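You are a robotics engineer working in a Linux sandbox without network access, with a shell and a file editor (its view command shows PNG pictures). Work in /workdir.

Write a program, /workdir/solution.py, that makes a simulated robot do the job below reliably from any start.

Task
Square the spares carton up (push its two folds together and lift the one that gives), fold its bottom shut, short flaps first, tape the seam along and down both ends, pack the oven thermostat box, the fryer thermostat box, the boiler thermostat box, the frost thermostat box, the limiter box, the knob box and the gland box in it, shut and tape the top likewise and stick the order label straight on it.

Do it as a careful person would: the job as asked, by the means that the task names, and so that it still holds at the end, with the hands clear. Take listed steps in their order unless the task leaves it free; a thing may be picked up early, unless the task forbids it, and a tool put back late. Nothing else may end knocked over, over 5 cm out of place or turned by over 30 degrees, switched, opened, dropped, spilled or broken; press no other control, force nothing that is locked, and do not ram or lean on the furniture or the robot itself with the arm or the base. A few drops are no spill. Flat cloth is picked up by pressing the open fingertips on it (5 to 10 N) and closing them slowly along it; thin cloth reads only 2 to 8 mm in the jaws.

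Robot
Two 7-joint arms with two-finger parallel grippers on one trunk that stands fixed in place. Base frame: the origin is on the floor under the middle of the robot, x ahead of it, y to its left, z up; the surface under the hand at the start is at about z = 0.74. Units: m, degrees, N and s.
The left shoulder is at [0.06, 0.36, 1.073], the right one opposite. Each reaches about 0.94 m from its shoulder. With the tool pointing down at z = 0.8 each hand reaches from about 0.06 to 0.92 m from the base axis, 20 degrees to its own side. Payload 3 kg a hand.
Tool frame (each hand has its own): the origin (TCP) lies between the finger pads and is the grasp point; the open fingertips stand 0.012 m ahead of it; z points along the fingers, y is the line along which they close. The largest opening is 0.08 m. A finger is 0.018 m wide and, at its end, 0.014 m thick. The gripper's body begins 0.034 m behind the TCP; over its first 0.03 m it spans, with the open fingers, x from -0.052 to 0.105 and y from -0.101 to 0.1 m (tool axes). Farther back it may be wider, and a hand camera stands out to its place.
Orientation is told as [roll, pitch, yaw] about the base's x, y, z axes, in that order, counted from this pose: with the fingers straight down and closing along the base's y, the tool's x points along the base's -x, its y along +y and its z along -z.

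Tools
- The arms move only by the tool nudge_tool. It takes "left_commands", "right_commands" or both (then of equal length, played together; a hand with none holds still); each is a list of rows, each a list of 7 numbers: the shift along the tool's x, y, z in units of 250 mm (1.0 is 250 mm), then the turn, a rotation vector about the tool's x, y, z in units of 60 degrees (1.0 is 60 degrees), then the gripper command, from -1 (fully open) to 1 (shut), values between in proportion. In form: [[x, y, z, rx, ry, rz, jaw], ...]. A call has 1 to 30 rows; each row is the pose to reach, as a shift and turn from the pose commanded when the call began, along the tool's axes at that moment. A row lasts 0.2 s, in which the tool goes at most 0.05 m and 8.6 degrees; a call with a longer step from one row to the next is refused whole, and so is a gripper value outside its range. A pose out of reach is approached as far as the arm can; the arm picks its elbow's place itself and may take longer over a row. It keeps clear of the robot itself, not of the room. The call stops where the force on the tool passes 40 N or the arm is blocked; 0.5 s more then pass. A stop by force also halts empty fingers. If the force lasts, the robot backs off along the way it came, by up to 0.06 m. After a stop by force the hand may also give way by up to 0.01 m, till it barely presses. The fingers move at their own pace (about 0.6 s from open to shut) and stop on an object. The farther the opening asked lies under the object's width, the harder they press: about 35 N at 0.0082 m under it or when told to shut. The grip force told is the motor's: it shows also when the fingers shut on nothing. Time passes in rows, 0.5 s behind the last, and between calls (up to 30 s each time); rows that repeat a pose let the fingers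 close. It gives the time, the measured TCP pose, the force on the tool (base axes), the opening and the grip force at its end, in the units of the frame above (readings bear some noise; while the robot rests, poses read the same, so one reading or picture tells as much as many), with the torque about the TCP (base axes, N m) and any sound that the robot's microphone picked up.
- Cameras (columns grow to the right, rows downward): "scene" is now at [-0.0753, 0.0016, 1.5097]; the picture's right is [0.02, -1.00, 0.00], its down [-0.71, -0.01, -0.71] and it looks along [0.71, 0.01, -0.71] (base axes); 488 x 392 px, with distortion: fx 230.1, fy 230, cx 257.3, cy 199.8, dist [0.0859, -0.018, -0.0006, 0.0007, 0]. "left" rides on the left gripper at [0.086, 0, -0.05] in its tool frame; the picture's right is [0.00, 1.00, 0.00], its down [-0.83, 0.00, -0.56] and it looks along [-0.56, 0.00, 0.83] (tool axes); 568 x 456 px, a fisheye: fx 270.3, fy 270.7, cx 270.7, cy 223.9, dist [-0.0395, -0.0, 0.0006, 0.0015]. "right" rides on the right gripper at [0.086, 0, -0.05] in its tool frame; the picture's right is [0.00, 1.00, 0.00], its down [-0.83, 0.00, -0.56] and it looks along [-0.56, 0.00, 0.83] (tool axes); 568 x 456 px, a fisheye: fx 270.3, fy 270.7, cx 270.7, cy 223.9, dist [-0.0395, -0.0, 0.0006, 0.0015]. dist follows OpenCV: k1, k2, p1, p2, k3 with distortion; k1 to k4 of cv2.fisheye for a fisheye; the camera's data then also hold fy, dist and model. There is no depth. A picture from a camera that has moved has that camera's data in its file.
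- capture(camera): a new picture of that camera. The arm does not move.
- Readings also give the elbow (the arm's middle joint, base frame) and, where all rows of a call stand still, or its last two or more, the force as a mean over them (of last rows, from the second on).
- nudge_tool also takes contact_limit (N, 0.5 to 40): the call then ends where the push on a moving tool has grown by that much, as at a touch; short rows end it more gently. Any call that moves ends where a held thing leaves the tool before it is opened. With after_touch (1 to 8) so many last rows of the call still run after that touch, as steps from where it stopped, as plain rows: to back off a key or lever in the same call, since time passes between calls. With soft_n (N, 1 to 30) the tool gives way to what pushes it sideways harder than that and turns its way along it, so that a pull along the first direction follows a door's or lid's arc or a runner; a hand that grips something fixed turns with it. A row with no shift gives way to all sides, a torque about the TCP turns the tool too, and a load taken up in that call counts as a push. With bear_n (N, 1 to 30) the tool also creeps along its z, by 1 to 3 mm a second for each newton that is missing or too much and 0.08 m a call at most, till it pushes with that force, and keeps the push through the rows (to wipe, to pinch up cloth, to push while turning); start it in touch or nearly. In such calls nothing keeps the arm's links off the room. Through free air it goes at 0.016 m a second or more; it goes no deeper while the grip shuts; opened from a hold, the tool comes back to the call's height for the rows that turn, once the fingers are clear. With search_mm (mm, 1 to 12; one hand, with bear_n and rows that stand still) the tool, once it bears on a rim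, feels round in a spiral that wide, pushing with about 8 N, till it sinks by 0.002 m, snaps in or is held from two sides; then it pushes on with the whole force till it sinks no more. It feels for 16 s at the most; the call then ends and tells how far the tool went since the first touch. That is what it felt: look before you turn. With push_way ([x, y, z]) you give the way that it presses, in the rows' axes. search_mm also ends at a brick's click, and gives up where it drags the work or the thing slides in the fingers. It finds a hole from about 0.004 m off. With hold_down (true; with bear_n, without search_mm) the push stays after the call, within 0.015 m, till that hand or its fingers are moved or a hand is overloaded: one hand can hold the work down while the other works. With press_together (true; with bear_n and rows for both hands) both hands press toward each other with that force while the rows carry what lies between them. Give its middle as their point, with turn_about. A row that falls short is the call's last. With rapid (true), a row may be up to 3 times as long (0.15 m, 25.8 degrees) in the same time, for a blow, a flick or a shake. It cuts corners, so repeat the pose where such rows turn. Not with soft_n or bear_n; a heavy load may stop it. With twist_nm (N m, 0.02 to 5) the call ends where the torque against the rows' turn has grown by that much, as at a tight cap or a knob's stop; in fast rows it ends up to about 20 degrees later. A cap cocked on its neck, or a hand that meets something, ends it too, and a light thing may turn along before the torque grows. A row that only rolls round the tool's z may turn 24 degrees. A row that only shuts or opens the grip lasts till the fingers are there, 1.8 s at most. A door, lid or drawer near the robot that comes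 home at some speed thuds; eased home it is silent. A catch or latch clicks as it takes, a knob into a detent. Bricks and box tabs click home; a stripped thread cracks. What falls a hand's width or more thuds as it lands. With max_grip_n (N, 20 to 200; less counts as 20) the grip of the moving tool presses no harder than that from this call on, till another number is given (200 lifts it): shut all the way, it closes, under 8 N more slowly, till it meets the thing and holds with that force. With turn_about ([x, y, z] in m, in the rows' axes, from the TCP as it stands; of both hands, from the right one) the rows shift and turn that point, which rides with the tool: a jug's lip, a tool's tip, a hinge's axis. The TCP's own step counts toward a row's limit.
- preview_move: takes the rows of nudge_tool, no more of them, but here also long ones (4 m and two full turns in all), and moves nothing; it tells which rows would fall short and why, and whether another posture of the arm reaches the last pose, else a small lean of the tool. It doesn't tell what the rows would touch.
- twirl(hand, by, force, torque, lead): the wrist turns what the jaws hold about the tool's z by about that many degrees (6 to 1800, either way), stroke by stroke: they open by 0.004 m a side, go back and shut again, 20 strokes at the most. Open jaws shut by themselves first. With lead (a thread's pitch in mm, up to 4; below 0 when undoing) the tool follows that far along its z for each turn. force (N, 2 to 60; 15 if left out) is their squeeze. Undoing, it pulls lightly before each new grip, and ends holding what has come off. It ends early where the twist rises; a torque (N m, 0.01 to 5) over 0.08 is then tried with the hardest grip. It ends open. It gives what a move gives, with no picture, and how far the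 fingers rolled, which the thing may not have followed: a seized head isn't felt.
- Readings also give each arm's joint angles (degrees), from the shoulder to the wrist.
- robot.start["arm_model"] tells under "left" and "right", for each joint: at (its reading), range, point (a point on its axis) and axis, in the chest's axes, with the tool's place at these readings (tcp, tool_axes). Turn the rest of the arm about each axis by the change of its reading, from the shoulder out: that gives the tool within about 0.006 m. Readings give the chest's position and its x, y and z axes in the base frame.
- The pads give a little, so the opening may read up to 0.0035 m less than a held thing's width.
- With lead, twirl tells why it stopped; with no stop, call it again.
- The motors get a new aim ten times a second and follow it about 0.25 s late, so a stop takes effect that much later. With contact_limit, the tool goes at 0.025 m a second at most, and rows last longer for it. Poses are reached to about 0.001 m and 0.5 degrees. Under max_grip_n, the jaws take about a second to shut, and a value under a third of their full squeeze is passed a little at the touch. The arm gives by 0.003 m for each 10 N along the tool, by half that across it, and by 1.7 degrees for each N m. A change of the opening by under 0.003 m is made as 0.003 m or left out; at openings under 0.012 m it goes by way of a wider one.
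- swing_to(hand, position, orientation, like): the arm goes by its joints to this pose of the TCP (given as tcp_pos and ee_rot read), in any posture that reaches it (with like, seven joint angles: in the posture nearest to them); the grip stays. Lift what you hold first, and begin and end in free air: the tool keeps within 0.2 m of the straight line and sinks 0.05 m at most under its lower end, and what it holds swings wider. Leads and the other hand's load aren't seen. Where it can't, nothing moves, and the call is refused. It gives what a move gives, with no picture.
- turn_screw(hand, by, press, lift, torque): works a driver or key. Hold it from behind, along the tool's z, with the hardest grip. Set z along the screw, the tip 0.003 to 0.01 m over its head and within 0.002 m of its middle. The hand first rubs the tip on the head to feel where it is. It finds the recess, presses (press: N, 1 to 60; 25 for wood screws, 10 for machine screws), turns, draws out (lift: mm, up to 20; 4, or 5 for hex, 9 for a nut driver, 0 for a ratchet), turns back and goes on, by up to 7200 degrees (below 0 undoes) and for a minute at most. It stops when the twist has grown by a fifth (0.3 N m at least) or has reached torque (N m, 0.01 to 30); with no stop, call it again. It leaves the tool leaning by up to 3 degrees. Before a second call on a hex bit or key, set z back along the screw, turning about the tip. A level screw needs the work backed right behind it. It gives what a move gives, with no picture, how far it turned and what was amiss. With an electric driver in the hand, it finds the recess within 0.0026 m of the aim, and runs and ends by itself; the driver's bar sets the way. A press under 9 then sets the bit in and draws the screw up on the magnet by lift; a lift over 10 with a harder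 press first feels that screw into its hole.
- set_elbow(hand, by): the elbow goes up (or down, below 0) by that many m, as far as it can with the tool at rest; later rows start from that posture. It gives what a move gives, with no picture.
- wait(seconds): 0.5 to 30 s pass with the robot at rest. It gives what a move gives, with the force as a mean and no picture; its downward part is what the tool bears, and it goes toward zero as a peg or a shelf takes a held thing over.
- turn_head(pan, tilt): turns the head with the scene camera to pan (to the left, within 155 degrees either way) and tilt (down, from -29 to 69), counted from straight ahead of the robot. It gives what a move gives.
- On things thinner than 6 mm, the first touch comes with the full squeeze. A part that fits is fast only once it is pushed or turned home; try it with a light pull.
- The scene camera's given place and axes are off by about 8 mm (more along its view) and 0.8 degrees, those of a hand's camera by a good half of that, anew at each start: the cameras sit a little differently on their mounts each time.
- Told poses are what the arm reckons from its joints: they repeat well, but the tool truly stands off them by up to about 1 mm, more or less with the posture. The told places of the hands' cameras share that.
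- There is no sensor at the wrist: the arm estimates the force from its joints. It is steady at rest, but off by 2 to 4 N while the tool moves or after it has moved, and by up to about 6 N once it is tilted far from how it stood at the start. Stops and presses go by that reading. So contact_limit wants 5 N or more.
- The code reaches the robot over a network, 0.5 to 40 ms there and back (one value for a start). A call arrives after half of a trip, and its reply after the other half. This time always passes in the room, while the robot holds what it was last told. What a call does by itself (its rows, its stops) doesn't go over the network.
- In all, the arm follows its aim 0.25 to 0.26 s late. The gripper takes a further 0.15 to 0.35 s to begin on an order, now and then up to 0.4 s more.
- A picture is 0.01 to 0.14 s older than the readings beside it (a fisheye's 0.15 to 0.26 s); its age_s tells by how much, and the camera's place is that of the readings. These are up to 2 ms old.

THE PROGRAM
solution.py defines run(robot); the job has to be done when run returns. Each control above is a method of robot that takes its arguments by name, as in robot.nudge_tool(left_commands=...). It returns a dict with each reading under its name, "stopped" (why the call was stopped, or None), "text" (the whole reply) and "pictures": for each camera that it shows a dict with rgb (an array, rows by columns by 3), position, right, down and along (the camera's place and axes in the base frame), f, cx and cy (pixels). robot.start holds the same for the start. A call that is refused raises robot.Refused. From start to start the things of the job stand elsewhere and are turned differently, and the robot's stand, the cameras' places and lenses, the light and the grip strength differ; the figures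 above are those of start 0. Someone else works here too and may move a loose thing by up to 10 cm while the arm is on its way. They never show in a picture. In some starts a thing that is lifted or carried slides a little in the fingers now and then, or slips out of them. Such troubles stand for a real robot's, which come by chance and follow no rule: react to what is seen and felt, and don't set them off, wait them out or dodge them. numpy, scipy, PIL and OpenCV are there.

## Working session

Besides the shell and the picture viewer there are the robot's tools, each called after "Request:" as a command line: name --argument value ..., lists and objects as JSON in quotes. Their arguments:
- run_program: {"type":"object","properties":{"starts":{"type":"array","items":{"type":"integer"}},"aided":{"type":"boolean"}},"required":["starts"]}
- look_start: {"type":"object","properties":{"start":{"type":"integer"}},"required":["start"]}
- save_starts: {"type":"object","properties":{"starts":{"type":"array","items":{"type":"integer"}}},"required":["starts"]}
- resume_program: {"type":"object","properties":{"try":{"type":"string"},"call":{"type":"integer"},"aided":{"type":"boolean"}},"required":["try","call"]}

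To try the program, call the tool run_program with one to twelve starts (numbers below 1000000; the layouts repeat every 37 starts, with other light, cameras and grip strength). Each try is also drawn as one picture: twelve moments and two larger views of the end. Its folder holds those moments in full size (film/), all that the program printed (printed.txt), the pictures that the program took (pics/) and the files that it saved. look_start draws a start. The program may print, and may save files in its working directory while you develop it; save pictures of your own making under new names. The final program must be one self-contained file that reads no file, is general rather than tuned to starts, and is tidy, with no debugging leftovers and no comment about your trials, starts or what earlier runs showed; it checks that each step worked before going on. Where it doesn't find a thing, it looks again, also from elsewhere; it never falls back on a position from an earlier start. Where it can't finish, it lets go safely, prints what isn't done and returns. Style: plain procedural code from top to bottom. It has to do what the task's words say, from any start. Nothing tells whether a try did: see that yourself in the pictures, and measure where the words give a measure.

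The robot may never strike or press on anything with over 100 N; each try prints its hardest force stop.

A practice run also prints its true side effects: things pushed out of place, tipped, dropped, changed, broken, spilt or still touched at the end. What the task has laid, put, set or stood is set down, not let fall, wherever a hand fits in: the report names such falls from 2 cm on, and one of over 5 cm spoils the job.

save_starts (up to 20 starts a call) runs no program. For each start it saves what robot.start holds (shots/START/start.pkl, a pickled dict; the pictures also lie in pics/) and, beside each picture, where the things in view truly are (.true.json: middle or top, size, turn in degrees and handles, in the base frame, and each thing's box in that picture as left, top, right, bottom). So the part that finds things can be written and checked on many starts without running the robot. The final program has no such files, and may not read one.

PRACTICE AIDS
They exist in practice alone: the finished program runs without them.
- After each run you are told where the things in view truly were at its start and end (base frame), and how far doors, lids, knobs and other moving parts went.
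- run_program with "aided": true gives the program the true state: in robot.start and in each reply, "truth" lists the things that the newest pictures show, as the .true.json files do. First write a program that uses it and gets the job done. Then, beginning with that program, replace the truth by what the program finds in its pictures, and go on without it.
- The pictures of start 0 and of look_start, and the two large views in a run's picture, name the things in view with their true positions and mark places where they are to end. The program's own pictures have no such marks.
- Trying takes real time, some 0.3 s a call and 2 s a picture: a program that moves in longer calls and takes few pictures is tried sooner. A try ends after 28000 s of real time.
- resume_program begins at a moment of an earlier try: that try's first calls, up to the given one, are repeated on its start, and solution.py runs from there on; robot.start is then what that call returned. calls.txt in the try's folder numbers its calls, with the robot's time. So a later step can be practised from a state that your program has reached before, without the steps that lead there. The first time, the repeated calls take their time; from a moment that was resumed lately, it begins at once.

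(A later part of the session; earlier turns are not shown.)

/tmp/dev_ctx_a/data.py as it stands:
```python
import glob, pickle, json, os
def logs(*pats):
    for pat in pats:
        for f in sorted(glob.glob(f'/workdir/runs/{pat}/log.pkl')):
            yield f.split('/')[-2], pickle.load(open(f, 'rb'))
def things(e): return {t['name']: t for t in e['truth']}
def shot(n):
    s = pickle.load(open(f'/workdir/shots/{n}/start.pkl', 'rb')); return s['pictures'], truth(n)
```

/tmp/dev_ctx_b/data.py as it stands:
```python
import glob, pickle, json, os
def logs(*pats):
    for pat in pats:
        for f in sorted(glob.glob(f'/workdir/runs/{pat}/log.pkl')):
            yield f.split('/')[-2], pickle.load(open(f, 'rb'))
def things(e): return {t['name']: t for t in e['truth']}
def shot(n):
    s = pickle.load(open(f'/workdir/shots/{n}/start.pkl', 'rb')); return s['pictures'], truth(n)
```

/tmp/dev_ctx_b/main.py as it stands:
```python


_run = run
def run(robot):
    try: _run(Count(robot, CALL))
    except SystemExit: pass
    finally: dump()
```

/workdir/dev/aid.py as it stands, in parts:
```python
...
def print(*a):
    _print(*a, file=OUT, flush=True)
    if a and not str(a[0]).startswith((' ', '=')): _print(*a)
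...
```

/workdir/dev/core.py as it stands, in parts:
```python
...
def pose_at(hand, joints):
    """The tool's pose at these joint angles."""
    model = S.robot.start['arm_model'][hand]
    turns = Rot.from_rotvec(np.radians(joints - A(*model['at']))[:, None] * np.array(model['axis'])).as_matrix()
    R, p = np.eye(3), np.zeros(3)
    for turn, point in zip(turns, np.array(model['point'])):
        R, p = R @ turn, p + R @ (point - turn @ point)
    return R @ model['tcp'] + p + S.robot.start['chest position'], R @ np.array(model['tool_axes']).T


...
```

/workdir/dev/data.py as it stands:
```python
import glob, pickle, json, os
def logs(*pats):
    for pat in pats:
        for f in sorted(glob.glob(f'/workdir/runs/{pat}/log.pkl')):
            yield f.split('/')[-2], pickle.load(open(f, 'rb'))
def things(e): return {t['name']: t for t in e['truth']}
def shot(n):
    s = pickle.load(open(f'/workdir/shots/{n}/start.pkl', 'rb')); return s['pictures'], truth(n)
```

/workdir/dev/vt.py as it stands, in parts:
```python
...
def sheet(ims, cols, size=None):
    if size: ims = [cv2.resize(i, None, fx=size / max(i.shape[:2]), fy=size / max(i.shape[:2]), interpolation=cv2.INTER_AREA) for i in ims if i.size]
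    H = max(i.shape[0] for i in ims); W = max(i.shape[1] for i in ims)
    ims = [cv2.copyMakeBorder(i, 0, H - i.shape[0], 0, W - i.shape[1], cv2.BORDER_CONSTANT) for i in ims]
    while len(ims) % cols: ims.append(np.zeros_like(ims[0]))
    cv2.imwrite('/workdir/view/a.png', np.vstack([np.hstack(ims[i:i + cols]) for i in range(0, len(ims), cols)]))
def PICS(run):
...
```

```bash
cd /workdir/dev; cat label.py steps.py
```

```text
# ---------------------------------------------------------------- the label

LABEL_GRIP = A(-0.052, -0.030, 0)  # where it is pinched, from its middle


def sideways(heading, dip):
    """Tool axes of a hand that points along heading, dip degrees down, and closes from above and below."""
    z, x = way(heading) * cos(dip) - Z * sin(dip), way(heading + 90)
    return np.column_stack([x, np.cross(z, x), z])


def label_pinch():
    """Where the label is pinched, and at what angle to its length: as nearly across it as the arm reaches."""
    centre, heading = S.label
    p = at(centre, LABEL_Z + 0.005) + rot(Z, heading) @ LABEL_GRIP
    return p, next((angle for angle in (75, 68, 61) if posture('right', p + 0.015 * X, sideways(heading + angle, 33)) is not None), 54)


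def take_label():
    """Pinch the corner that stands out from the feeder and peel the label off."""
    _, heading = S.label = find_on_right('label', label_in, look_down('right', *S.label, 0.98))
    p, angle = label_pinch()
    before, R = p - 0.035 * way(heading + 25), sideways(heading + angle, 33)
    print('   pinch', angle)  #DEV
    go(right=[(at(S.aim['right'][0], 1.02), S.aim['right'][1]), (at(before, 1.0), R)], jaws={'right': 0.03})
    settle('right')
    go(right=(before, R), step=0.03)
    go(right=(p, R), step=0.01, hold=1)
    lb('in')  #DEV
    grip('right', 0, 3, max_grip_n=20)
    lb('shut')  #DEV
    go(right=[(p + 0.035 * Z, R), (p + 0.105 * Z + 0.02 * way(heading), R), (p + 0.145 * Z + 0.02 * way(heading), R)], step=0.005)
    lb('up')  #DEV


def on_flap_middle(x, y, z):
    """A point counted from the middle of the right top flap, x along the seam."""
    return at(S.centre, S.top) + rot(Z, near(S.yaw, 0, 180)) @ A(x, y - WIDE / 2, z)


def lay_label():
    """Lower the label until its far end lies on the right flap; lift and turn it until it is seen to lie straight."""
    _, angle = label_pinch()
    heading = near(S.yaw, 0, 180) - 1.7  # it swings left as it is let go
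    target = on_flap_middle(0.003, 0.005 - 0.0004 * (75 - angle), 0)  # the palm has to stay clear of the wall
    p, R = target + 0.022 * Z + rot(Z, heading) @ LABEL_GRIP, sideways(heading + angle - 1, 0)
    go(right=[(at(S.aim['right'][0], 1.0), S.aim['right'][1]), (at(p - 0.12 * R[:, 2], 1.0), R)])
    settle('right')
    go(right=(p + 0.05 * Z, R), step=0.03)
    over('left', on_flap_middle(0.05, 0.03, 0), upright(heading), height=1.06)
    for _ in range(4):
        go(right=[(p + 0.03 * Z, R), (p, R)], step=0.005, hold=2)
        seen = label_in(look('left'), S.top + 0.006, around(target, 0.08), 0.016)
        need(seen, 'the label is not in the fingers')
        print('   laid', mm(seen[0] - target), round(seen[1] - heading, 1))  #DEV
        if abs(heading - seen[1]) < 1.5 and np.linalg.norm((target - seen[0])[:2]) < 0.005:
            return
        shift('right', 0.03 * Z, step=0.005)
        turn = rot(Z, heading - seen[1])
        p, R = at(target + turn @ (p - seen[0]), p[2]), turn @ R
    go(right=[(p + 0.03 * Z, R), (p, R)], step=0.005, hold=2)


def let_label_go():
    """Hold the label's far half down with two fingertips and draw the other hand off it."""
    (p, R), heading = S.aim['right'], near(S.yaw, 0, 180)
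    P = leaning(way(heading - 90), 25)

    def thumb(z):
        return touching(on_flap_middle(0.03, 0.013, z), P, -0.009)

    go(left=[(on_flap_middle(0.03, 0.1, 0.2), S.aim['left'][1]), thumb(0.1)], jaws={'left': 0.025})
    settle('left')
    go(left=thumb(0.02), step=0.02)
    go(left=thumb(-0.003), step=0.005, hold=1)
    lb('pressed')  #DEV
    grip('right', 0.013)
    go(right=(p + 0.006 * Z, R), jaws={'right': 0.02}, hold=3)
    lb('open')  #DEV
    go(right=(p + 0.008 * Z - 0.036 * R[:, 2], R), step=0.004)
    lb('out')  #DEV
    go(right=[(p + up * Z - back * R[:, 2], R) for up, back in ((0.04, 0.06), (0.14, 0.16))], step=0.03)
    shift('left', 0.03 * Z, step=0.01)


def label_on_carton():
    find_carton()
    return label_in(look_down('left', S.centre - 0.04 * X, 0, 1.05), S.top, around(S.centre, 0.1))


def press_label(centre, heading):
    """Press the label on along its middle and then along its sides; wiping would drag the carton."""
    def spot(x, z):
        return at(centre + x * way(heading), S.top + z), upright(heading)

    go(left=spot(0.046, 0.04), jaws={'left': 0})
    for width, direction in ((0, -1), (0.04, 1)):
        dabs = product(direction * np.linspace(-0.044, 0.044, 5), (0.02, 0.016, 0.012, 0.009, 0.009, 0.02, 0.02))
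        go(left=[spot(*dab) for dab in dabs], jaws={'left': width}, step=0.024)


# ---------------------------------------------------------------- the job, step by step

def find_flat_carton():
    park()
    flat = flat_carton_in(look('scene'))
    for hand in SIDE:
        if flat is None:
            flat = flat_carton_in(look_down(hand, A(0.6, 0.08 * SIDE[hand], 0)))
            park()
    need(flat is not None, 'the flat carton is not to be seen')
    return flat


def look_over():
    """Find everything, true the cameras up on the flat carton and choose the working spot."""
    flat = find_flat_carton()
    views = look('scene')
    for hand, side in SIDE.items():
        for x, y, turn, height in ((-0.05, 0.05, 0, 1.05), (0.03, 0.1, -90, 0.95), (0.04, 0.03, -180, 1.05), (-0.02, 0.27, 0, 1.12)):
            views += look_down(hand, at(flat, 0) + A(x, side * y, 0), side * turn, height)
        park()
    views = balance_colours(views, flat)
    S.flat = adjust_cameras(views, flat)
    chk_flat()  #DEV
    S.corner = table_corner(views)
    print('   corner', mm(S.corner))  #DEV
    S.gun, S.label = find_on_right('tape gun', gun_in, views[-1:]), find_on_right('label', label_in, views[-1:])
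    S.spot = A(0.635, max(-0.01, S.gun[0][1] + 0.31), 0)


def square_carton():
    if S.top is None:
        seen = find_flat_carton()
        if np.linalg.norm(seen[:2] - S.flat[:2]) > 0.004 or abs(seen[2] - S.flat[2]) > 1.5:
            S.flat = fit(look_down('left', at(seen, 0) - 0.05 * X, 0, 1.05), flat_carton, seen, A(0.02, 0.02, 5)).values
            chk_flat()  #DEV
        find_boxes(list(BOXES))
        clear_away()
        park()
        clear_the_fold()
        square_up()
        S.centre, S.yaw, S.top = S.spot, 90, BOTTOM_UP
    _, seen = find_carton(skew=15)
    need(abs(seen[3]) < 25 and abs(near(S.yaw, 90, 180) - 90) < 20, 'the carton is not square')


def fold_flaps():
    """Short flaps first; each long flap is then creased over them, and keeps them down."""
    if S.top == BOTTOM_UP and not short_flaps_down(find_carton(skew=15)[0]):
        crease_shorts()
    for _ in range(6):
        views, seen = bring_to(90)
        down = short_flaps_down(views)
        angles = [long_flap_angle(views, seen, far) for far in (False, True)]
        chk_flaps(angles)  #DEV
        if min(angles) > 30 and down:
            return
        need(down or max(angles) < 25, 'a short flap is not under the long ones')
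        crease_long(angles[0] > 30, 70 if down else 40 if S.top == BOTTOM_UP else 0)
    raise Trouble('the flaps do not stay folded')


def tape_seam():
    """A strip that broke or falls short is taped over."""
    if S.home:
        attempt(put_gun_back)
    for again in (False, True):
        bring_to(0)
        attempt(take_gun)
        whole = tape()
        attempt(put_gun_back)
        if seam_is_taped() and (again or (whole and end_is_taped(1) and end_is_taped(-1))):
            if again: end_is_taped(1); end_is_taped(-1)  #DEV
            return
    raise Trouble('the seam is not covered')


def turn_over():
    if S.top == BOTTOM_UP:
        bring_to(0)
        flip()
    bring_to(0)
    splay()
    views, seen = bring_to(90)
    print('   splayed', [round(long_flap_angle(views, seen, far)) for far in (False, True)])  #DEV
    need(all(long_flap_angle(views, seen, far) < 10 for far in (False, True)), 'a long flap hangs over the opening')


def pack_boxes():
    """The four thermostats go on the floor in two rows, the small boxes on top of them."""
    bring_to(90)
    find_boxes(list(S.boxes))
    for name in [name for name in BOXES if name in S.boxes]:
        pack(name)


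def put_label_on():
    label = label_on_carton()
    if not label:
        bring_to(0)
        take_label()
        attempt(lay_label)
        let_label_go()
        label = label_on_carton()
    need(label, 'the label is not on the carton')
    press_label(*label)
    label = label_on_carton()
    park()
    need(label, 'the label did not stay on the carton')
    print(f'The label lies {abs(near(label[1] - S.yaw, 0, 180)):.1f} degrees off the seam.')


def withdraw():
    """Set down what the hands hold, except for the tape gun, and take them away from whatever they touch."""
    S.armed = holds_gun()
    for hand in SIDE:
        with suppress(Trouble):
            if S.jaw[hand] == 0 and opening(hand) > 0.01 and not (hand == 'right' and S.armed):
                lower(hand, S.aim[hand][0][2] - TABLE)
                grip(hand, 0.08, max_grip_n=200)
            shift(hand, -0.03 * S.aim[hand][1][:, 2], step=0.01)
            go(**{hand: (at(S.aim[hand][0], max(S.aim[hand][0][2], 1.1)), S.aim[hand][1])}, step=0.02)
        with suppress(S.robot.Refused):
            settle(hand)


def attempt(step, tries=3):
    """Run a step; when it fails, withdraw and begin it again."""
    for left in reversed(range(tries)):
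        try:
            return step()
        except (Trouble, S.robot.Refused) as trouble:
            print(f'{step.__name__}: {trouble}')
            dev_trouble(trouble)  #DEV
            withdraw()
            need(left, str(trouble))


STEPS = (('find the things', look_over), ('square the carton up', square_carton), ('fold the bottom shut', fold_flaps),
         ('tape the bottom', tape_seam), ('turn the carton over', turn_over), ('pack the boxes', pack_boxes),
         ('fold the top shut', fold_flaps), ('tape the top', tape_seam), ('stick the label on', put_label_on))


def run(robot):
    begin(robot)
    for index, (_, step) in enumerate(STEPS):
        if not dev_stage(index): continue  #DEV
        try:
            attempt(step)
        except Trouble:
            if S.home:
                with suppress(Trouble):
                    attempt(put_gun_back)
            print('Not done: ' + '; '.join(what for what, _ in STEPS[index:]) + '.')
            return
    if UNTIL > 8: finale()  #DEV
    print('The carton is packed, taped and labelled.')
```

```bash
cd /workdir/runs; for k in 416 419 420; do echo == $k; cat 135_start$k/printed.txt; ls 135_start$k; ls 135_start$k/pics | wc -l; done; tail -60 135_start416/calls.txt
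```

```text
== 416
The gland box: stopped in row 16 (left hand): the held thing left the tool; the commanded pose is now the measured one
tape_seam: stopped in row 5 (right hand): the held thing left the tool; the commanded pose is now the measured one
put_gun_back: stopped in row 23 (right hand): the held thing left the tool; the commanded pose is now the measured one
The fryer thermostat box: stopped in row 11 (left hand): the held thing left the tool; the commanded pose is now the measured one
The fryer thermostat box: stopped in row 4 (left hand): the held thing left the tool; the commanded pose is now the measured one
The knob box: stopped in row 6 (left hand): the held thing left the tool; the commanded pose is now the measured one
put_label_on: stopped in row 2 (left hand): the force on the tool passed its limit at 40 N (the readings are from after the stop); the commanded pose is now the measured one
The label lies 8.3 degrees off the seam.
The carton is packed, taped and labelled.
calls.txt
film
film.png
pics
printed.txt
solution.py
244
== 419
look_over: the views of the flat carton do not agree
pack_boxes: the boiler thermostat box cannot be reached
pack_boxes: the boiler thermostat box cannot be reached
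pack_boxes: the boiler thermostat box cannot be reached
Not done: pack the boxes; fold the top shut; tape the top; stick the label on.
calls.txt
film
film.png
pics
printed.txt
solution.py
156
== 420
tape_seam: stopped in row 1 (right hand): the held thing left the tool; the commanded pose is now the measured one
put_gun_back: the tape gun has fallen where the hand cannot get at it
put_gun_back: the tape gun has fallen where the hand cannot get at it
put_gun_back: the tape gun has fallen where the hand cannot get at it
tape_seam: the tape gun has fallen where the hand cannot get at it
put_gun_back: the tape gun has fallen where the hand cannot get at it
put_gun_back: the tape gun has fallen where the hand cannot get at it
put_gun_back: the tape gun has fallen where the hand cannot get at it
tape_seam: the tape gun has fallen where the hand cannot get at it
put_gun_back: the tape gun has fallen where the hand cannot get at it
put_gun_back: the tape gun has fallen where the hand cannot get at it
put_gun_back: the tape gun has fallen where the hand cannot get at it
Not done: tape the bottom; turn the carton over; pack the boxes; fold the top shut; tape the top; stick the label on.
calls.txt
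film
film.png
pics
printed.txt
solution.py
180
561 1083.1 s nudge_tool
562 1083.1 s capture
563 1087.7 s nudge_tool
564 1088.4 s nudge_tool
565 1089.2 s nudge_tool
566 1089.2 s capture
567 1095.1 s nudge_tool
568 1097.1 s swing_to
569 1097.1 s capture
570 1097.1 s capture
571 1102.6 s nudge_tool
572 1103.4 s nudge_tool
573 1103.4 s capture
574 1109.5 s nudge_tool
575 1109.5 s capture
576 1109.6 s capture
577 1114.8 s nudge_tool
578 1115.5 s nudge_tool
579 1115.5 s capture
580 1118.1 s nudge_tool
581 1120.1 s nudge_tool
582 1121.6 s nudge_tool
583 1123.9 s nudge_tool
584 1130.5 s nudge_tool
585 1133.0 s nudge_tool
586 1134.6 s nudge_tool
587 1140.1 s nudge_tool
588 1143.1 s nudge_tool
589 1143.1 s capture
590 1145.2 s nudge_tool
591 1147.8 s nudge_tool
592 1147.8 s capture
593 1152.1 s nudge_tool
594 1153.5 s nudge_tool
595 1155.2 s nudge_tool
596 1156.8 s nudge_tool
597 1157.9 s nudge_tool
598 1160.6 s nudge_tool
599 1161.4 s swing_to
600 1162.6 s nudge_tool
601 1165.5 s nudge_tool
602 1170.7 s nudge_tool
603 1171.5 s swing_to
604 1171.5 s capture
605 1171.5 s capture
606 1176.9 s nudge_tool
607 1177.6 s nudge_tool
608 1177.7 s capture
609 1179.3 s nudge_tool
610 1185.9 s nudge_tool
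611 1187.4 s nudge_tool
612 1194.3 s nudge_tool
613 1195.9 s nudge_tool
614 1201.6 s nudge_tool
615 1201.7 s capture
616 1201.7 s capture
617 1207.1 s nudge_tool
618 1207.9 s nudge_tool
619 1207.9 s capture
620 1213.5 s nudge_tool
```

```bash
cd /workdir/dev; cat vt.py; cat tq.py; cat x.py; cat m.py; cat b.py; cat head.py | head -5; wc -l aid.py main.py
```

```text
import time, traceback
exec(open('/workdir/dev/offl.py').read()); exec(open('/workdir/dev/data.py').read())
for _f in 'vision see job pack gun label'.split(): exec(''.join(l for l in open(f'/workdir/dev/{_f}.py') if '#DEV' not in l))
def V(e):
    if 'state' in e:
        for k, v in e['state'].items(): setattr(S, k, v)
        S.boxes = {k: Block(*b) for k, b in S.boxes.items()}
    return view_of(e['cam'], e['pic'])
def mm(v): return '[' + ' '.join(f'{1000 * x:.1f}' for x in v) + ']'
def LL(run): return pickle.load(open(sorted(glob.glob(f'/workdir/runs/{run}*/log.pkl'), key=len)[0], 'rb'))
def draw(view, prisms, scale=2, crop=True, radius=3):
    im = cv2.resize(view.lens['rgb'][..., ::-1], None, fx=scale, fy=scale, interpolation=cv2.INTER_CUBIC); im = np.clip(255 * (im / 255.0) ** 0.7, 0, 255).astype(np.uint8); U = []
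    for p in prisms:
        for i, j in outline(view, p.corners):
            if p.edges is None or (i, j) in p.edges:
                uv = project(view, np.linspace(p.corners[i], p.corners[j], 14)); U.append(uv)
                for u in uv: cv2.circle(im, tuple(((u + 0.5) * scale - 0.5).round().astype(int)), 1, (255, 255, 0), -1)
    if crop and U:
        U = np.vstack(U); a = np.maximum((U.min(0) - 15) * scale, 0).astype(int); b = np.maximum((U.max(0) + 15) * scale, 30).astype(int); im = im[a[1]:b[1], a[0]:b[0]]
    return im
def sheet(ims, cols, size=None):
    if size: ims = [cv2.resize(i, None, fx=size / max(i.shape[:2]), fy=size / max(i.shape[:2]), interpolation=cv2.INTER_AREA) for i in ims if i.size]
    H = max(i.shape[0] for i in ims); W = max(i.shape[1] for i in ims)
    ims = [cv2.copyMakeBorder(i, 0, H - i.shape[0], 0, W - i.shape[1], cv2.BORDER_CONSTANT) for i in ims]
    while len(ims) % cols: ims.append(np.zeros_like(ims[0]))
    cv2.imwrite('/workdir/view/a.png', np.vstack([np.hstack(ims[i:i + cols]) for i in range(0, len(ims), cols)]))
def PICS(run):
    import json
    out = []
    for f in sorted(glob.glob(f'/workdir/runs/{run}/pics/*.png')):
        if not __import__('os').path.exists(f[:-3] + 'json'): continue
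        d = json.load(open(f[:-3] + 'json')); d = {k: (np.array(v) if isinstance(v, list) and k != 'dist' else v) for k, v in d.items()}
        d['rgb'] = cv2.imread(f)[..., ::-1].copy(); n, cam = f.split('/')[-1][:-4].split('_')[:2]
        out.append((int(n), view_of(cam, d)))
    return out
exec(open('/workdir/dev/vt.py').read())
def im(L,i,crop=None,s=1):
    x=L[i]['pic']['rgb'][...,::-1]
    if crop: x=x[crop[1]:crop[3],crop[0]:crop[2]]
    x=cv2.resize(x,None,fx=s,fy=s,interpolation=cv2.INTER_CUBIC); return np.clip(255*(x/255.)**0.7,0,255).astype(np.uint8)
#!/usr/bin/env python3
# x.py RUN LOGINDEX|stage:N CALL testfile : dev build that runs test() from a call, with the state of a log entry
import sys, pickle, glob
run, idx, call, tf = sys.argv[1:5]; d = sorted(glob.glob(f'/workdir/runs/{run}*/'), key=len)[0]
st = pickle.load(open(d + 'stages.pkl', 'rb'))[int(idx[6:])][1] if idx.startswith('stage') else pickle.dumps(pickle.load(open(d + 'log.pkl', 'rb'))[int(idx)]['state'])
src = ''.join(open('/workdir/dev/' + f + '.py').read() for f in 'core aid vision see job pack gun label steps'.split()) + open(tf).read()
src += f'''
FROM, UNTIL, PATIENCE = 0, 9, 4
def run(robot):
    begin(Count(robot, {call}))
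    for k, v in pickle.loads({st!r}).items(): setattr(S, k, v)
    S.boxes = {{k: Block(*b) for k, b in S.boxes.items()}}
    try: test()
    except SystemExit: pass
    except Trouble as e: print('TROUBLE', e, [f'{{f.name}}:{{f.lineno}}' for f in traceback.extract_tb(e.__traceback__)][1:]); picture('scene', 'trouble')
    finally: dump()
'''
open('/workdir/solution.py', 'w').write(src); compile(src, 'solution', 'exec')
#!/usr/bin/env python3
# m.py [RUN FROM [UNTIL [PATIENCE]]] : dev build, resuming at a stage of an earlier run ('-' = from the start)
import sys, pickle, glob
a = sys.argv[1:] + [None] * 4; FROM, UNTIL, PAT = int(a[1] or 0), int(a[2] or 9), int(a[3] or 4); CALL, STATE = 0, None
if a[0] and a[0] != '-':
    CALL, STATE = pickle.load(open(sorted(glob.glob(f'/workdir/runs/{a[0]}*/stages.pkl'), key=len)[0], 'rb'))[FROM]; print('call', CALL)
src = ''.join(open('/workdir/dev/' + f + '.py').read() for f in 'core aid vision see job pack gun label steps main'.split())
open('/workdir/solution.py', 'w').write(src + f'FROM, UNTIL, PATIENCE, CALL, STATE = {FROM}, {UNTIL}, {PAT}, {CALL}, {STATE!r}\n')
compile(src, 'solution', 'exec')
#!/usr/bin/env python3
# b.py : the final build
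import ast, re, builtins
src = open('/workdir/dev/head.py').read() + ''.join(l for f in 'core vision see job pack gun label steps'.split() for l in open(f'/workdir/dev/{f}.py') if '#DEV' not in l)
open('/workdir/solution.py', 'w').write(src); tree = ast.parse(src)
loads = {n.id for n in ast.walk(tree) if isinstance(n, ast.Name) and isinstance(n.ctx, ast.Load)}
top = set()
for n in tree.body:
    if isinstance(n, (ast.FunctionDef, ast.ClassDef)): top.add(n.name)
    elif isinstance(n, ast.Assign): top |= {x.id for t in n.targets for x in ast.walk(t) if isinstance(x, ast.Name)}
    elif isinstance(n, (ast.Import, ast.ImportFrom)): top |= {a.asname or a.name for a in n.names}
print('unused', top - loads - {'run'})
for f in tree.body:
    if isinstance(f, ast.FunctionDef):
        st = {n.id for n in ast.walk(f) if isinstance(n, ast.Name) and isinstance(n.ctx, ast.Store)} | {n.arg for n in ast.walk(f) if isinstance(n, ast.arg)} | {n.name for n in ast.walk(f) if isinstance(n, (ast.FunctionDef, ast.ExceptHandler)) and n is not f and n.name}
        ld = {n.id for n in ast.walk(f) if isinstance(n, ast.Name) and isinstance(n.ctx, ast.Load)}
        for what, names in (('unused', st - ld - {'_'}), ('shadows', st & (top | set(dir(builtins))) - {'_'}), ('undefined', ld - st - top - set(dir(builtins)))):
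            if names: print(f.name, what, names)
print(len(src.splitlines()), 'lines; longest', max(map(len, src.splitlines())), '; over 140:', sum(len(l) > 140 for l in src.splitlines()))
"""Make up the spares carton, pack the seven boxes in it, tape it shut and label it.

The steps are listed in STEPS at the end. Things are found by fitting their outlines to the pictures. Each step checks
its own work, and is begun again from a fresh look when something has slipped or been moved. Units: m and degrees.
"""
 104 aid.py
   7 main.py
 111 total
```

View /workdir/runs/135_start416/film.png

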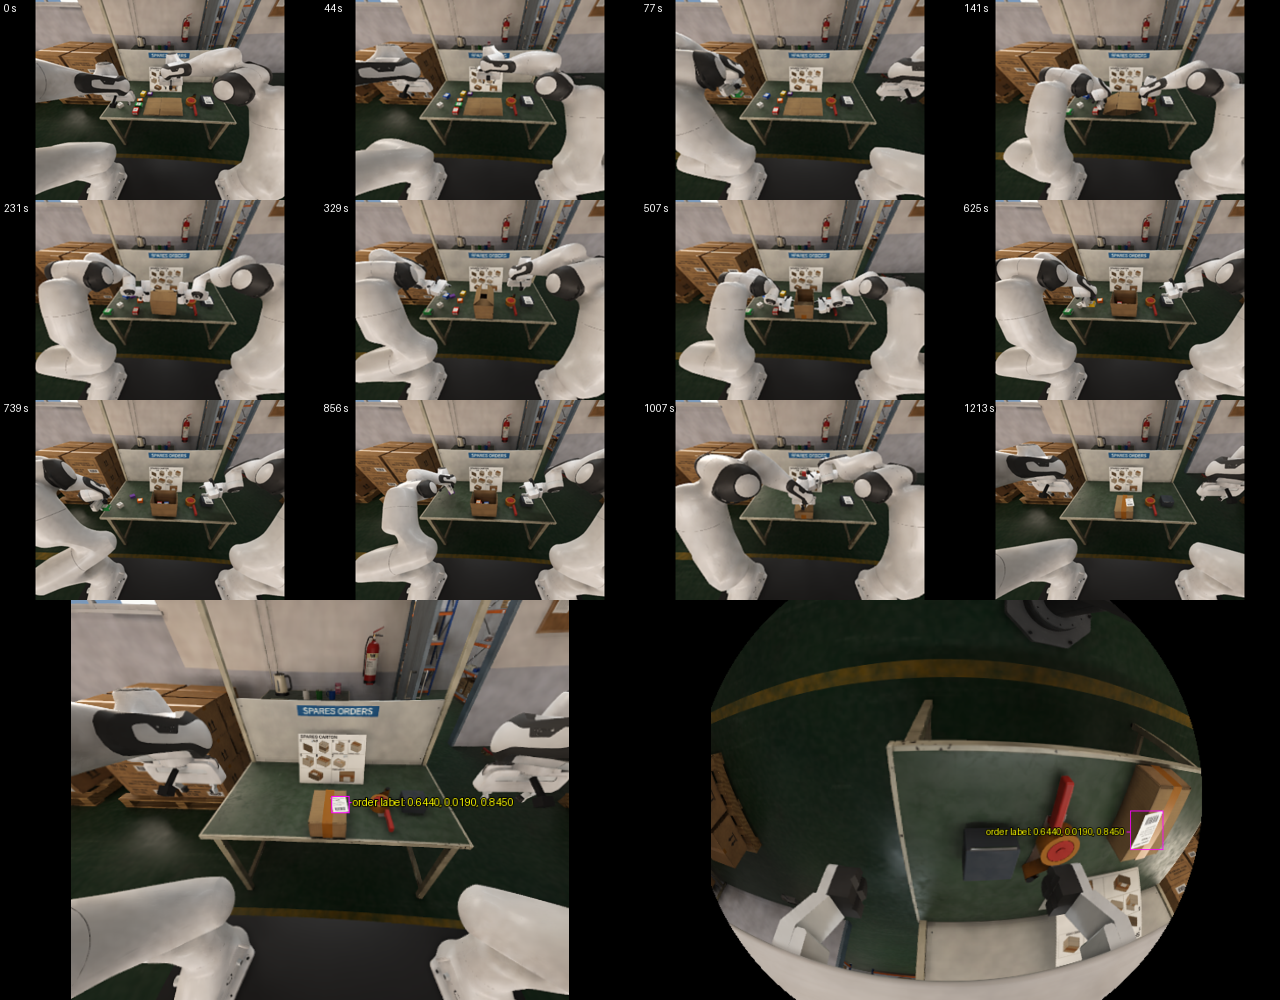

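```bash
cd /workdir/dev; cat aid.py main.py; ls ../runs/135_start416/pics | tail -40
```

```text
import pickle, traceback
OUT = open('log.txt', 'w')
_print = print
def print(*a):
    _print(*a, file=OUT, flush=True)
    if a and not str(a[0]).startswith((' ', '=')): _print(*a)
LOG, TRUE, TAG, QUIET, LOUD = [], {}, [""], True, ("end", "taped", "flipped", "done", "turned")
def aided(): return 'truth' in S.robot.start
def record(camera, reply):
    import sys
    t = reply.get('truth') or []
    if isinstance(t, dict): t = t.get('things', t)
    if getattr(S, 'stamp', None) != round(S.reply['clock'], 1): TRUE.clear(); S.stamp = round(S.reply['clock'], 1)
    TRUE.update({x['name']: x for x in t}); f = sys._getframe(2)
    while f.f_code.co_name in ('look', 'look_down', '<listcomp>'): f = f.f_back
    LOG.append({'cam': camera, 'tag': TAG[0] or f.f_code.co_name, 'pic': reply['pictures'][camera], 'truth': t, 'pose': {h: pose(h) for h in SIDE}, 'open': {h: opening(h) for h in SIDE}, 'state': state(), 'call': S.robot.n}); TAG[0] = ''
def picture(camera, tag): TAG[0] = tag; record(camera, S.robot.capture(camera=camera))
def dump(): pickle.dump(LOG, open('log.pkl', 'wb'))
def mm(v): return '[' + ' '.join(f'{1000 * x:.0f}' for x in v) + ']'
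def qq(): return 'qL' + str(np.round(S.reply['left_joint angles']).astype(int)).replace('  ', ' ') + ' qR' + str(np.round(S.reply['right_joint angles']).astype(int)).replace('  ', ' ')
def angles():
    a = {''.join(w[0] for w in n[14:].split()): t['now'] for n, t in TRUE.items() if n.startswith('spares carton') and 'now' in t}
    a['th'] = a.get('lw') or a.get('rw') or 180 - a.get('bw', 180)
    return a
def st(tag, which=''):
    if QUIET and tag not in LOUD: return
    TRUE.clear(); picture('scene', tag)
    g = lambda v: '[' + ' '.join(f'{x:.0f}' for x in v) + ']'
    a = angles(); c = TRUE.get('spares carton inside', {}); f = TRUE.get('spares carton', {})
    print('  ', tag, 'F', g(S.reply['left_ft_force']), g(S.reply['right_ft_force']), 'lag', mm(lag('left')), mm(lag('right')), f"th={a['th']:.0f}",
          ' '.join(f'{k}={a[k]:.0f}' for k in ([n + which + 'f' for n in 'lrfb'] if which else []) if k in a), mm(c.get('top', f.get('centre', []))), c.get('yaw', f.get('yaw')))
def true_carton():
    th = angles()['th'] or 90
    if 'spares carton inside' in TRUE:
        c = TRUE['spares carton inside']; up = 1 if c['top'][2] > 0.85 else -1; u = way(c['yaw']); n = up * np.cross(Z, u)
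        return at(A(*c['top']) - 0.085 * n + 0.085 * (cos(th) * u + sin(th) * n), 0), c['yaw'], th
    c = TRUE['spares carton']; up = 1 if c['centre'][2] > 0.84 else -1; u = way(c['yaw']); n = up * np.cross(Z, u)
    return at(A(*c['centre']) + 0.002 * n + 0.085 * (cos(th) * u + sin(th) * n), 0), c['yaw'], th
def chk_carton(f):
    out = f'   carton {mm(S.centre[:2] - S.spot[:2])} {near(S.yaw, 45, 180):.1f} sk{f.values[3]:.0f} {f.share:.2f}'
    if 'spares carton inside' in TRUE or 'spares carton' in TRUE:
        c, yaw, th = true_carton(); out += f' err {mm(S.centre[:2] - c[:2])} {near(S.yaw - yaw, 0, 180):.1f}'
    print(out)
def chk_flat():
    c = TRUE.get('spares carton inside'); out = f'   flat {mm(S.flat[:2])} {S.flat[2]:.1f}'
    if c: u = way(c['yaw']); out += f" err {mm(S.flat[:2] - (A(*c['top']) + 0.045 * np.cross(Z, u) + 0.085 * u)[:2])} {S.flat[2] - c['yaw']:.1f}"
    print(out)
def chk_flaps(an):
    a = angles(); print('   flaps', np.round(an), {k: round(v) for k, v in a.items() if k[1:] == 'bt'[S.top < 0.9] + 'f'})
def chk_box(name, share, b, tol):
    t = TRUE.get(name + ' box')
    if b is None: print('   BOX', name, 'none'); return
    d, a = (b.centre[:2] - t['centre'][:2], near(b.yaw - t['yaw'], 0, 90 if name == 'knob' else 180)) if t else (np.zeros(2), 0)
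    if share < 0.7 or np.abs(d).max() > tol or abs(a) > 3 or b.size != BOXES[name][1:]: print('   BOX', name, f'{share:.2f}', mm(b.centre[:2]), 'err', mm(d), f'{a:.0f}', b.size != BOXES[name][1:], t and t['tilt'], len(LOG) - 1)
def chk_gun(f):
    t = TRUE.get('red tape gun'); print('   gun', mm(f.values[:2]), f'{f.values[2]:.1f} {f.share:.2f}', t and ('err ' + mm(f.values[:2] - (A(*t['centre']) + rot(Z, t['yaw']) @ A(-0.042, -0.017, 0))[:2]) + f" {f.values[2] - t['yaw']:.1f}"))
def chk_label(f):
    t = TRUE.get('order label'); print('   label', mm(f.values[:2]), f'{f.values[2]:.1f} {f.share:.2f}', t and ('err ' + mm(f.values[:2] - t['centre'][:2]) + f" {near(f.values[2] - t['yaw'] - 90, 0, 180):.1f}"))
def snap(tag, cam):
    if not aided(): return
    TRUE.clear(); picture(cam, tag); gun_truth(tag)
def gun_truth(tag):
    t = TRUE.get('red tape gun'); p, R = pose('right')
    if t and tag.startswith('gun'): print('  ', tag, mm(BRACE @ R.T @ (t['centre'] - p)), t['yaw'], t['tilt'], opening('right'))
def show_boxes():
    if len(S.boxes) in (0, 3):
        TRUE.clear(); picture('left', 'inside')
        print('  ', ' '.join(f"{k[:3]}{mm(t['centre'] - S.centre)}{near(t['yaw'], 90, 180):.0f}/{t['tilt']}" for k, t in TRUE.items() if k.endswith(' box') and np.linalg.norm(at(t['centre'], 0) - S.centre) < 0.14))
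def lb(tag):
    pass
def finale():
    TRUE.clear(); picture('scene', 'final')
    over('left', at(S.centre + A(0.2, 0.1, 0), 0), upright(-30), height=1.0); picture('left', 'final'); park()
    if aided():
        c, yaw, th = true_carton(); t = TRUE.get('order label') or next((x for e in LOG[::-1] for x in e['truth'] if x['name'] == 'order label'))
        print('   FINAL label', mm(rot(Z, -near(yaw, 0, 180)) @ (t['centre'] - c)), near(t['yaw'] - 90 - yaw, 0, 180), t['tilt'], 'troubles', getattr(S, 'troubles', 0), 't', round(S.reply['clock']), 'calls', S.robot.n)
class Count:
    def __init__(s, robot, n): s.r, s.n = robot, n
    def __getattr__(s, k):
        v = getattr(s.r, k)
        if k in ('start', 'Refused'): return v
        def f(**a):
            out = v(**a); s.n += 1; return out
        return f
KEYS = ('gains', 'mounts', 'corner', 'flat', 'spot', 'centre', 'yaw', 'top', 'gun', 'label', 'boxes', 'piles', 'home', 'armed')
def state():
    import copy
    d = {k: copy.deepcopy(getattr(S, k)) for k in KEYS}; d['boxes'] = {k: tuple(b) for k, b in d['boxes'].items()}; return d
STAGES = {}
def dev_stage(index):
    if index == FROM and STATE:
        for k, v in pickle.loads(STATE).items(): setattr(S, k, v)
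        S.boxes = {k: Block(*b) for k, b in S.boxes.items()}
    if FROM <= index <= UNTIL:
        print('==', index, STEPS[index][0], 'call', S.robot.n, 't', round(S.reply['clock'])); STAGES[index] = S.robot.n, pickle.dumps(state()); pickle.dump(STAGES, open('stages.pkl', 'wb'))
    return FROM <= index < UNTIL
def dev_trouble(e):
    print('   TROUBLE call', S.robot.n, 't', round(S.reply['clock']), [f'{f.name}:{f.lineno}' for f in traceback.extract_tb(e.__traceback__)][1:-2], qq()); picture('scene', 'trouble')
    S.troubles = getattr(S, 'troubles', 0) + 1
    if S.troubles > PATIENCE: raise SystemExit
def tails():
    stand_back(0.17 * X); picture('left', 'far'); stand_back(-0.2 * X); picture('left', 'near')


_run = run
def run(robot):
    try: _run(Count(robot, CALL))
    except SystemExit: pass
    finally: dump()
557_left.json
557_left.png
602_right.json
602_right.png
604_left.json
604_left.png
605_right.json
605_right.png
610_left.json
610_left.png
614_left.json
614_left.png
617_left.json
617_left.png
618_right.json
618_right.png
621_left.json
621_left.png
623_left.json
623_left.png
624_right.json
624_right.png
627_right.json
627_right.png
638_left.json
638_left.png
641_left.json
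641_left.png
653_left.json
653_left.png
654_right.json
654_right.png
658_left.json
658_left.png
665_left.json
665_left.png
666_right.json
666_right.png
669_left.json
669_left.png
```

```bash
cd /workdir/dev; cat > /tmp/a.py <<'E'
exec(open('/workdir/dev/vt.py').read())
P=[(n,v) for n,v in PICS('135_start416') if n>=620]
ims=[]
for n,v in P:
    x=np.clip(255*(v.lens['rgb'][...,::-1]/255.)**0.7,0,255).astype(np.uint8).copy()
    cv2.putText(x,f'{n} {v.camera}',(5,25),0,0.8,(0,255,255),2); ims.append(x)
    print(n,v.camera,np.round(v.lens['position'],3),np.round(v.lens['along'],2))
sheet(ims,4,450)
E
python3 /tmp/a.py
```

```text
621 left [0.508 0.07  1.1  ] [ 0.56 -0.   -0.83]
623 left [0.634 0.432 1.095] [ 0.   -0.69 -0.72]
624 right [ 0.636 -0.29   1.094] [-0.    0.69 -0.72]
627 right [ 0.641 -0.381  1.03 ] [ 0.56 -0.   -0.83]
638 left [0.598 0.059 1.11 ] [ 0.56 -0.01 -0.83]
641 left [0.598 0.059 1.11 ] [ 0.56 -0.01 -0.83]
653 left [0.634 0.432 1.095] [-0.   -0.69 -0.72]
654 right [ 0.635 -0.29   1.094] [ 0.    0.69 -0.72]
658 left [0.509 0.072 1.1  ] [ 0.56  0.   -0.83]
665 left [0.633 0.432 1.094] [ 0.   -0.69 -0.72]
666 right [ 0.635 -0.29   1.094] [ 0.    0.69 -0.72]
669 left [0.508 0.072 1.1  ] [ 0.56 -0.   -0.83]
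```

View /workdir/view/a.png

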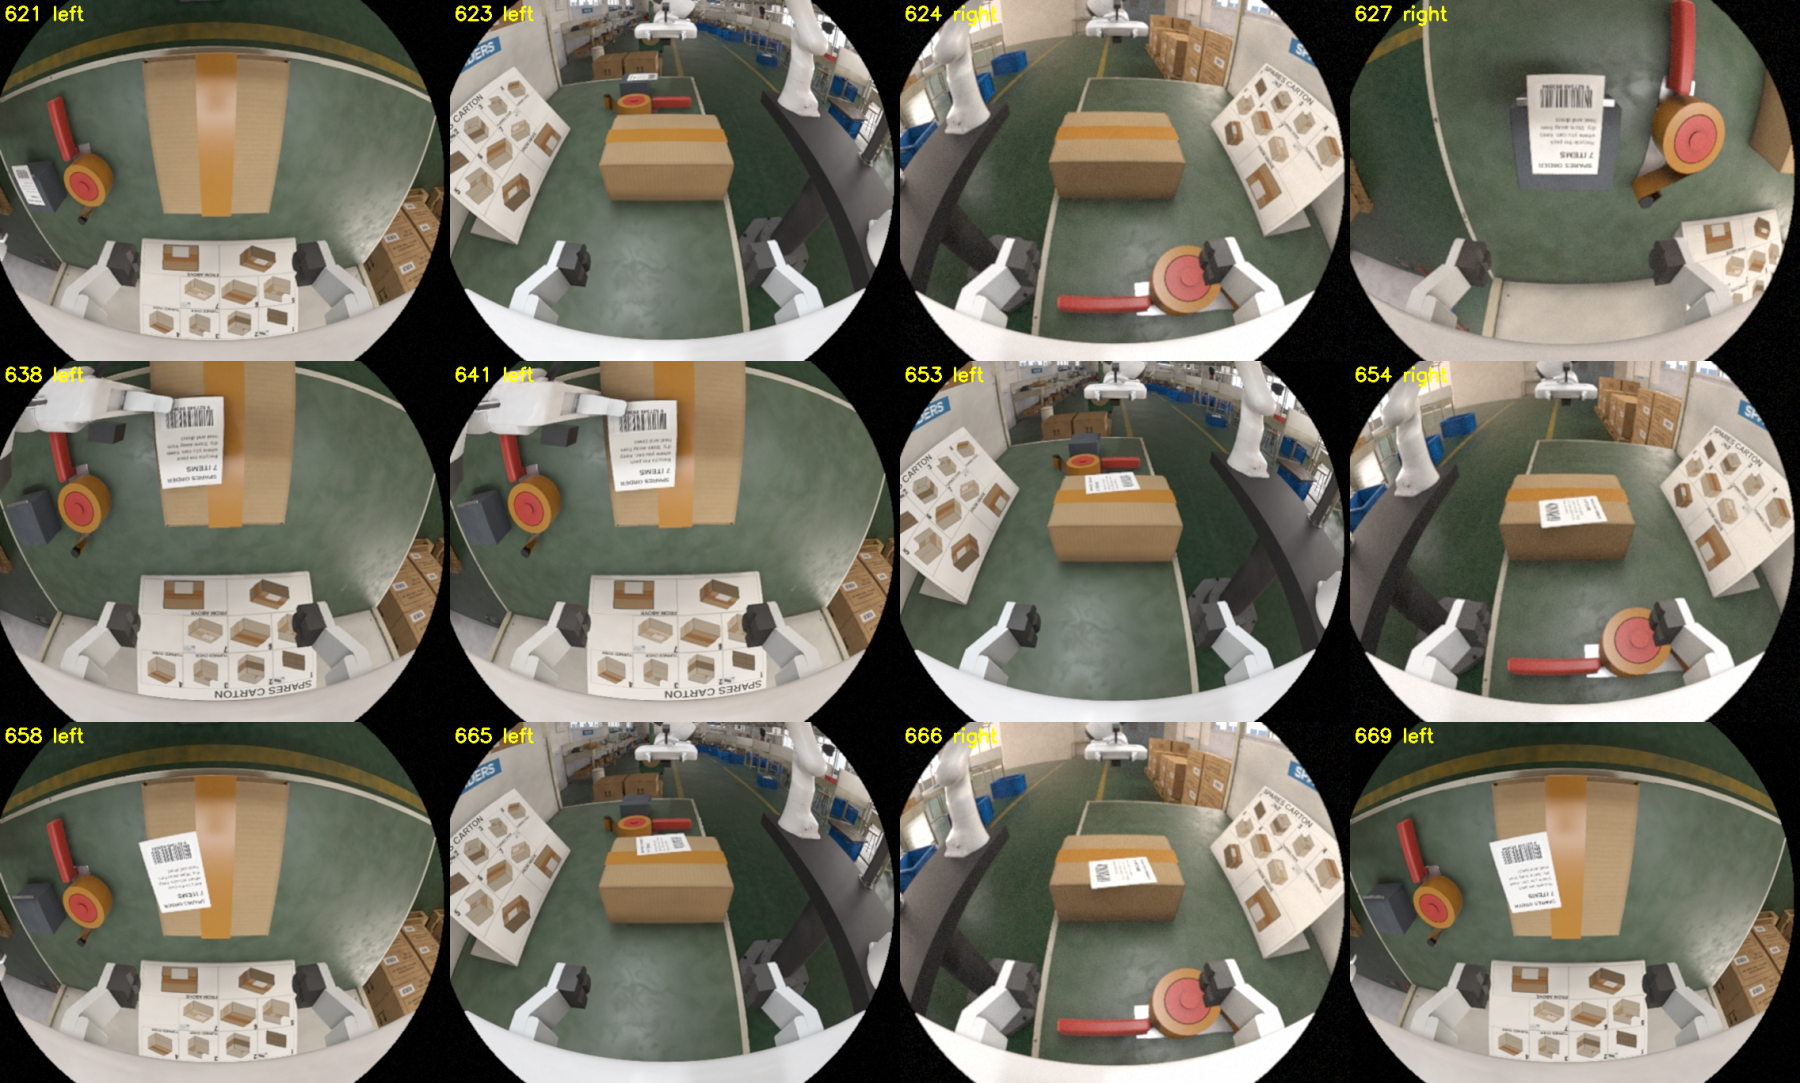

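```bash
cd /workdir/dev; cat > /tmp/a.py <<'E'
exec(open('/workdir/dev/vt.py').read())
P=PICS('135_start420')
print([(n,v.camera[0]) for n,v in P])
E
python3 /tmp/a.py; sed -n 125,190p ../runs/135_start420/calls.txt | tr '\n' ';'
```

```text
[(0, 'l'), (0, 'r'), (0, 's'), (2, 's'), (3, 's'), (6, 'l'), (10, 'l'), (15, 'l'), (20, 'l'), (27, 'r'), (31, 'r'), (34, 'r'), (39, 'r'), (43, 's'), (46, 'l'), (50, 'l'), (67, 'r'), (72, 'l'), (73, 'r'), (105, 'l'), (106, 'r'), (108, 'l'), (109, 'r'), (115, 'l'), (116, 'r'), (128, 'l'), (129, 'r'), (140, 'l'), (141, 'r'), (143, 'l'), (144, 'r'), (152, 'l'), (153, 'r'), (156, 'r'), (174, 'r'), (177, 'r'), (180, 'r'), (183, 'r'), (186, 'l'), (187, 'r'), (193, 'r'), (196, 'r'), (203, 'r'), (206, 'r'), (210, 'r'), (213, 'r'), (216, 'r'), (219, 'r'), (227, 'r'), (230, 'r'), (234, 'r'), (237, 'r'), (240, 'r'), (244, 'r'), (255, 'r'), (258, 'r'), (261, 'r'), (265, 'r'), (268, 'r'), (271, 'r'), (278, 'r'), (281, 'r'), (285, 'r'), (288, 'r'), (291, 'r'), (294, 'r'), (301, 'r'), (305, 'r'), (308, 'r'), (311, 'r'), (314, 'r'), (317, 'r'), (330, 'r'), (334, 'r'), (337, 'r'), (340, 'r'), (343, 'r'), (346, 'r'), (354, 'r'), (357, 'r'), (360, 'r'), (363, 'r'), (366, 'r'), (369, 'r'), (377, 'r'), (380, 'r'), (383, 'r'), (386, 'r'), (389, 'r'), (392, 'r')]
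125 245.8 s capture;126 251.2 s nudge_tool;127 251.9 s nudge_tool;128 251.9 s capture;129 253.7 s nudge_tool;130 255.0 s nudge_tool;131 257.6 s nudge_tool;132 259.5 s nudge_tool;133 262.0 s nudge_tool;134 268.5 s nudge_tool;135 269.6 s nudge_tool;136 271.6 s wait;137 272.2 s nudge_tool;138 274.2 s wait;139 275.3 s nudge_tool;140 276.0 s nudge_tool;141 282.6 s nudge_tool;142 283.3 s nudge_tool;143 283.3 s capture;144 285.8 s nudge_tool;145 286.5 s nudge_tool;146 286.5 s capture;147 288.3 s nudge_tool;148 289.0 s nudge_tool;149 289.0 s capture;150 291.6 s nudge_tool;151 292.3 s nudge_tool;152 292.3 s capture;153 298.8 s nudge_tool;154 298.9 s capture;155 298.9 s capture;156 305.6 s nudge_tool;157 308.5 s nudge_tool;158 314.2 s nudge_tool;159 315.0 s nudge_tool;160 315.0 s capture;161 316.8 s nudge_tool;162 317.5 s nudge_tool;163 317.5 s capture;164 320.2 s nudge_tool;165 321.7 s nudge_tool;166 322.9 s nudge_tool;167 323.6 s nudge_tool;168 326.8 s nudge_tool;169 327.5 s nudge_tool;170 327.5 s capture;171 330.1 s nudge_tool;172 330.8 s nudge_tool;173 330.8 s capture;174 332.6 s nudge_tool;175 333.3 s nudge_tool;176 333.3 s capture;177 335.9 s nudge_tool;178 336.6 s nudge_tool;179 336.6 s capture;180 339.8 s nudge_tool;181 340.5 s nudge_tool;182 340.5 s capture;183 342.3 s nudge_tool;184 343.0 s nudge_tool;185 343.0 s capture;186 345.3 s nudge_tool;187 346.0 s nudge_tool;188 347.1 s nudge_tool;189 347.9 s nudge_tool;190 351.0 s nudge_tool;
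```

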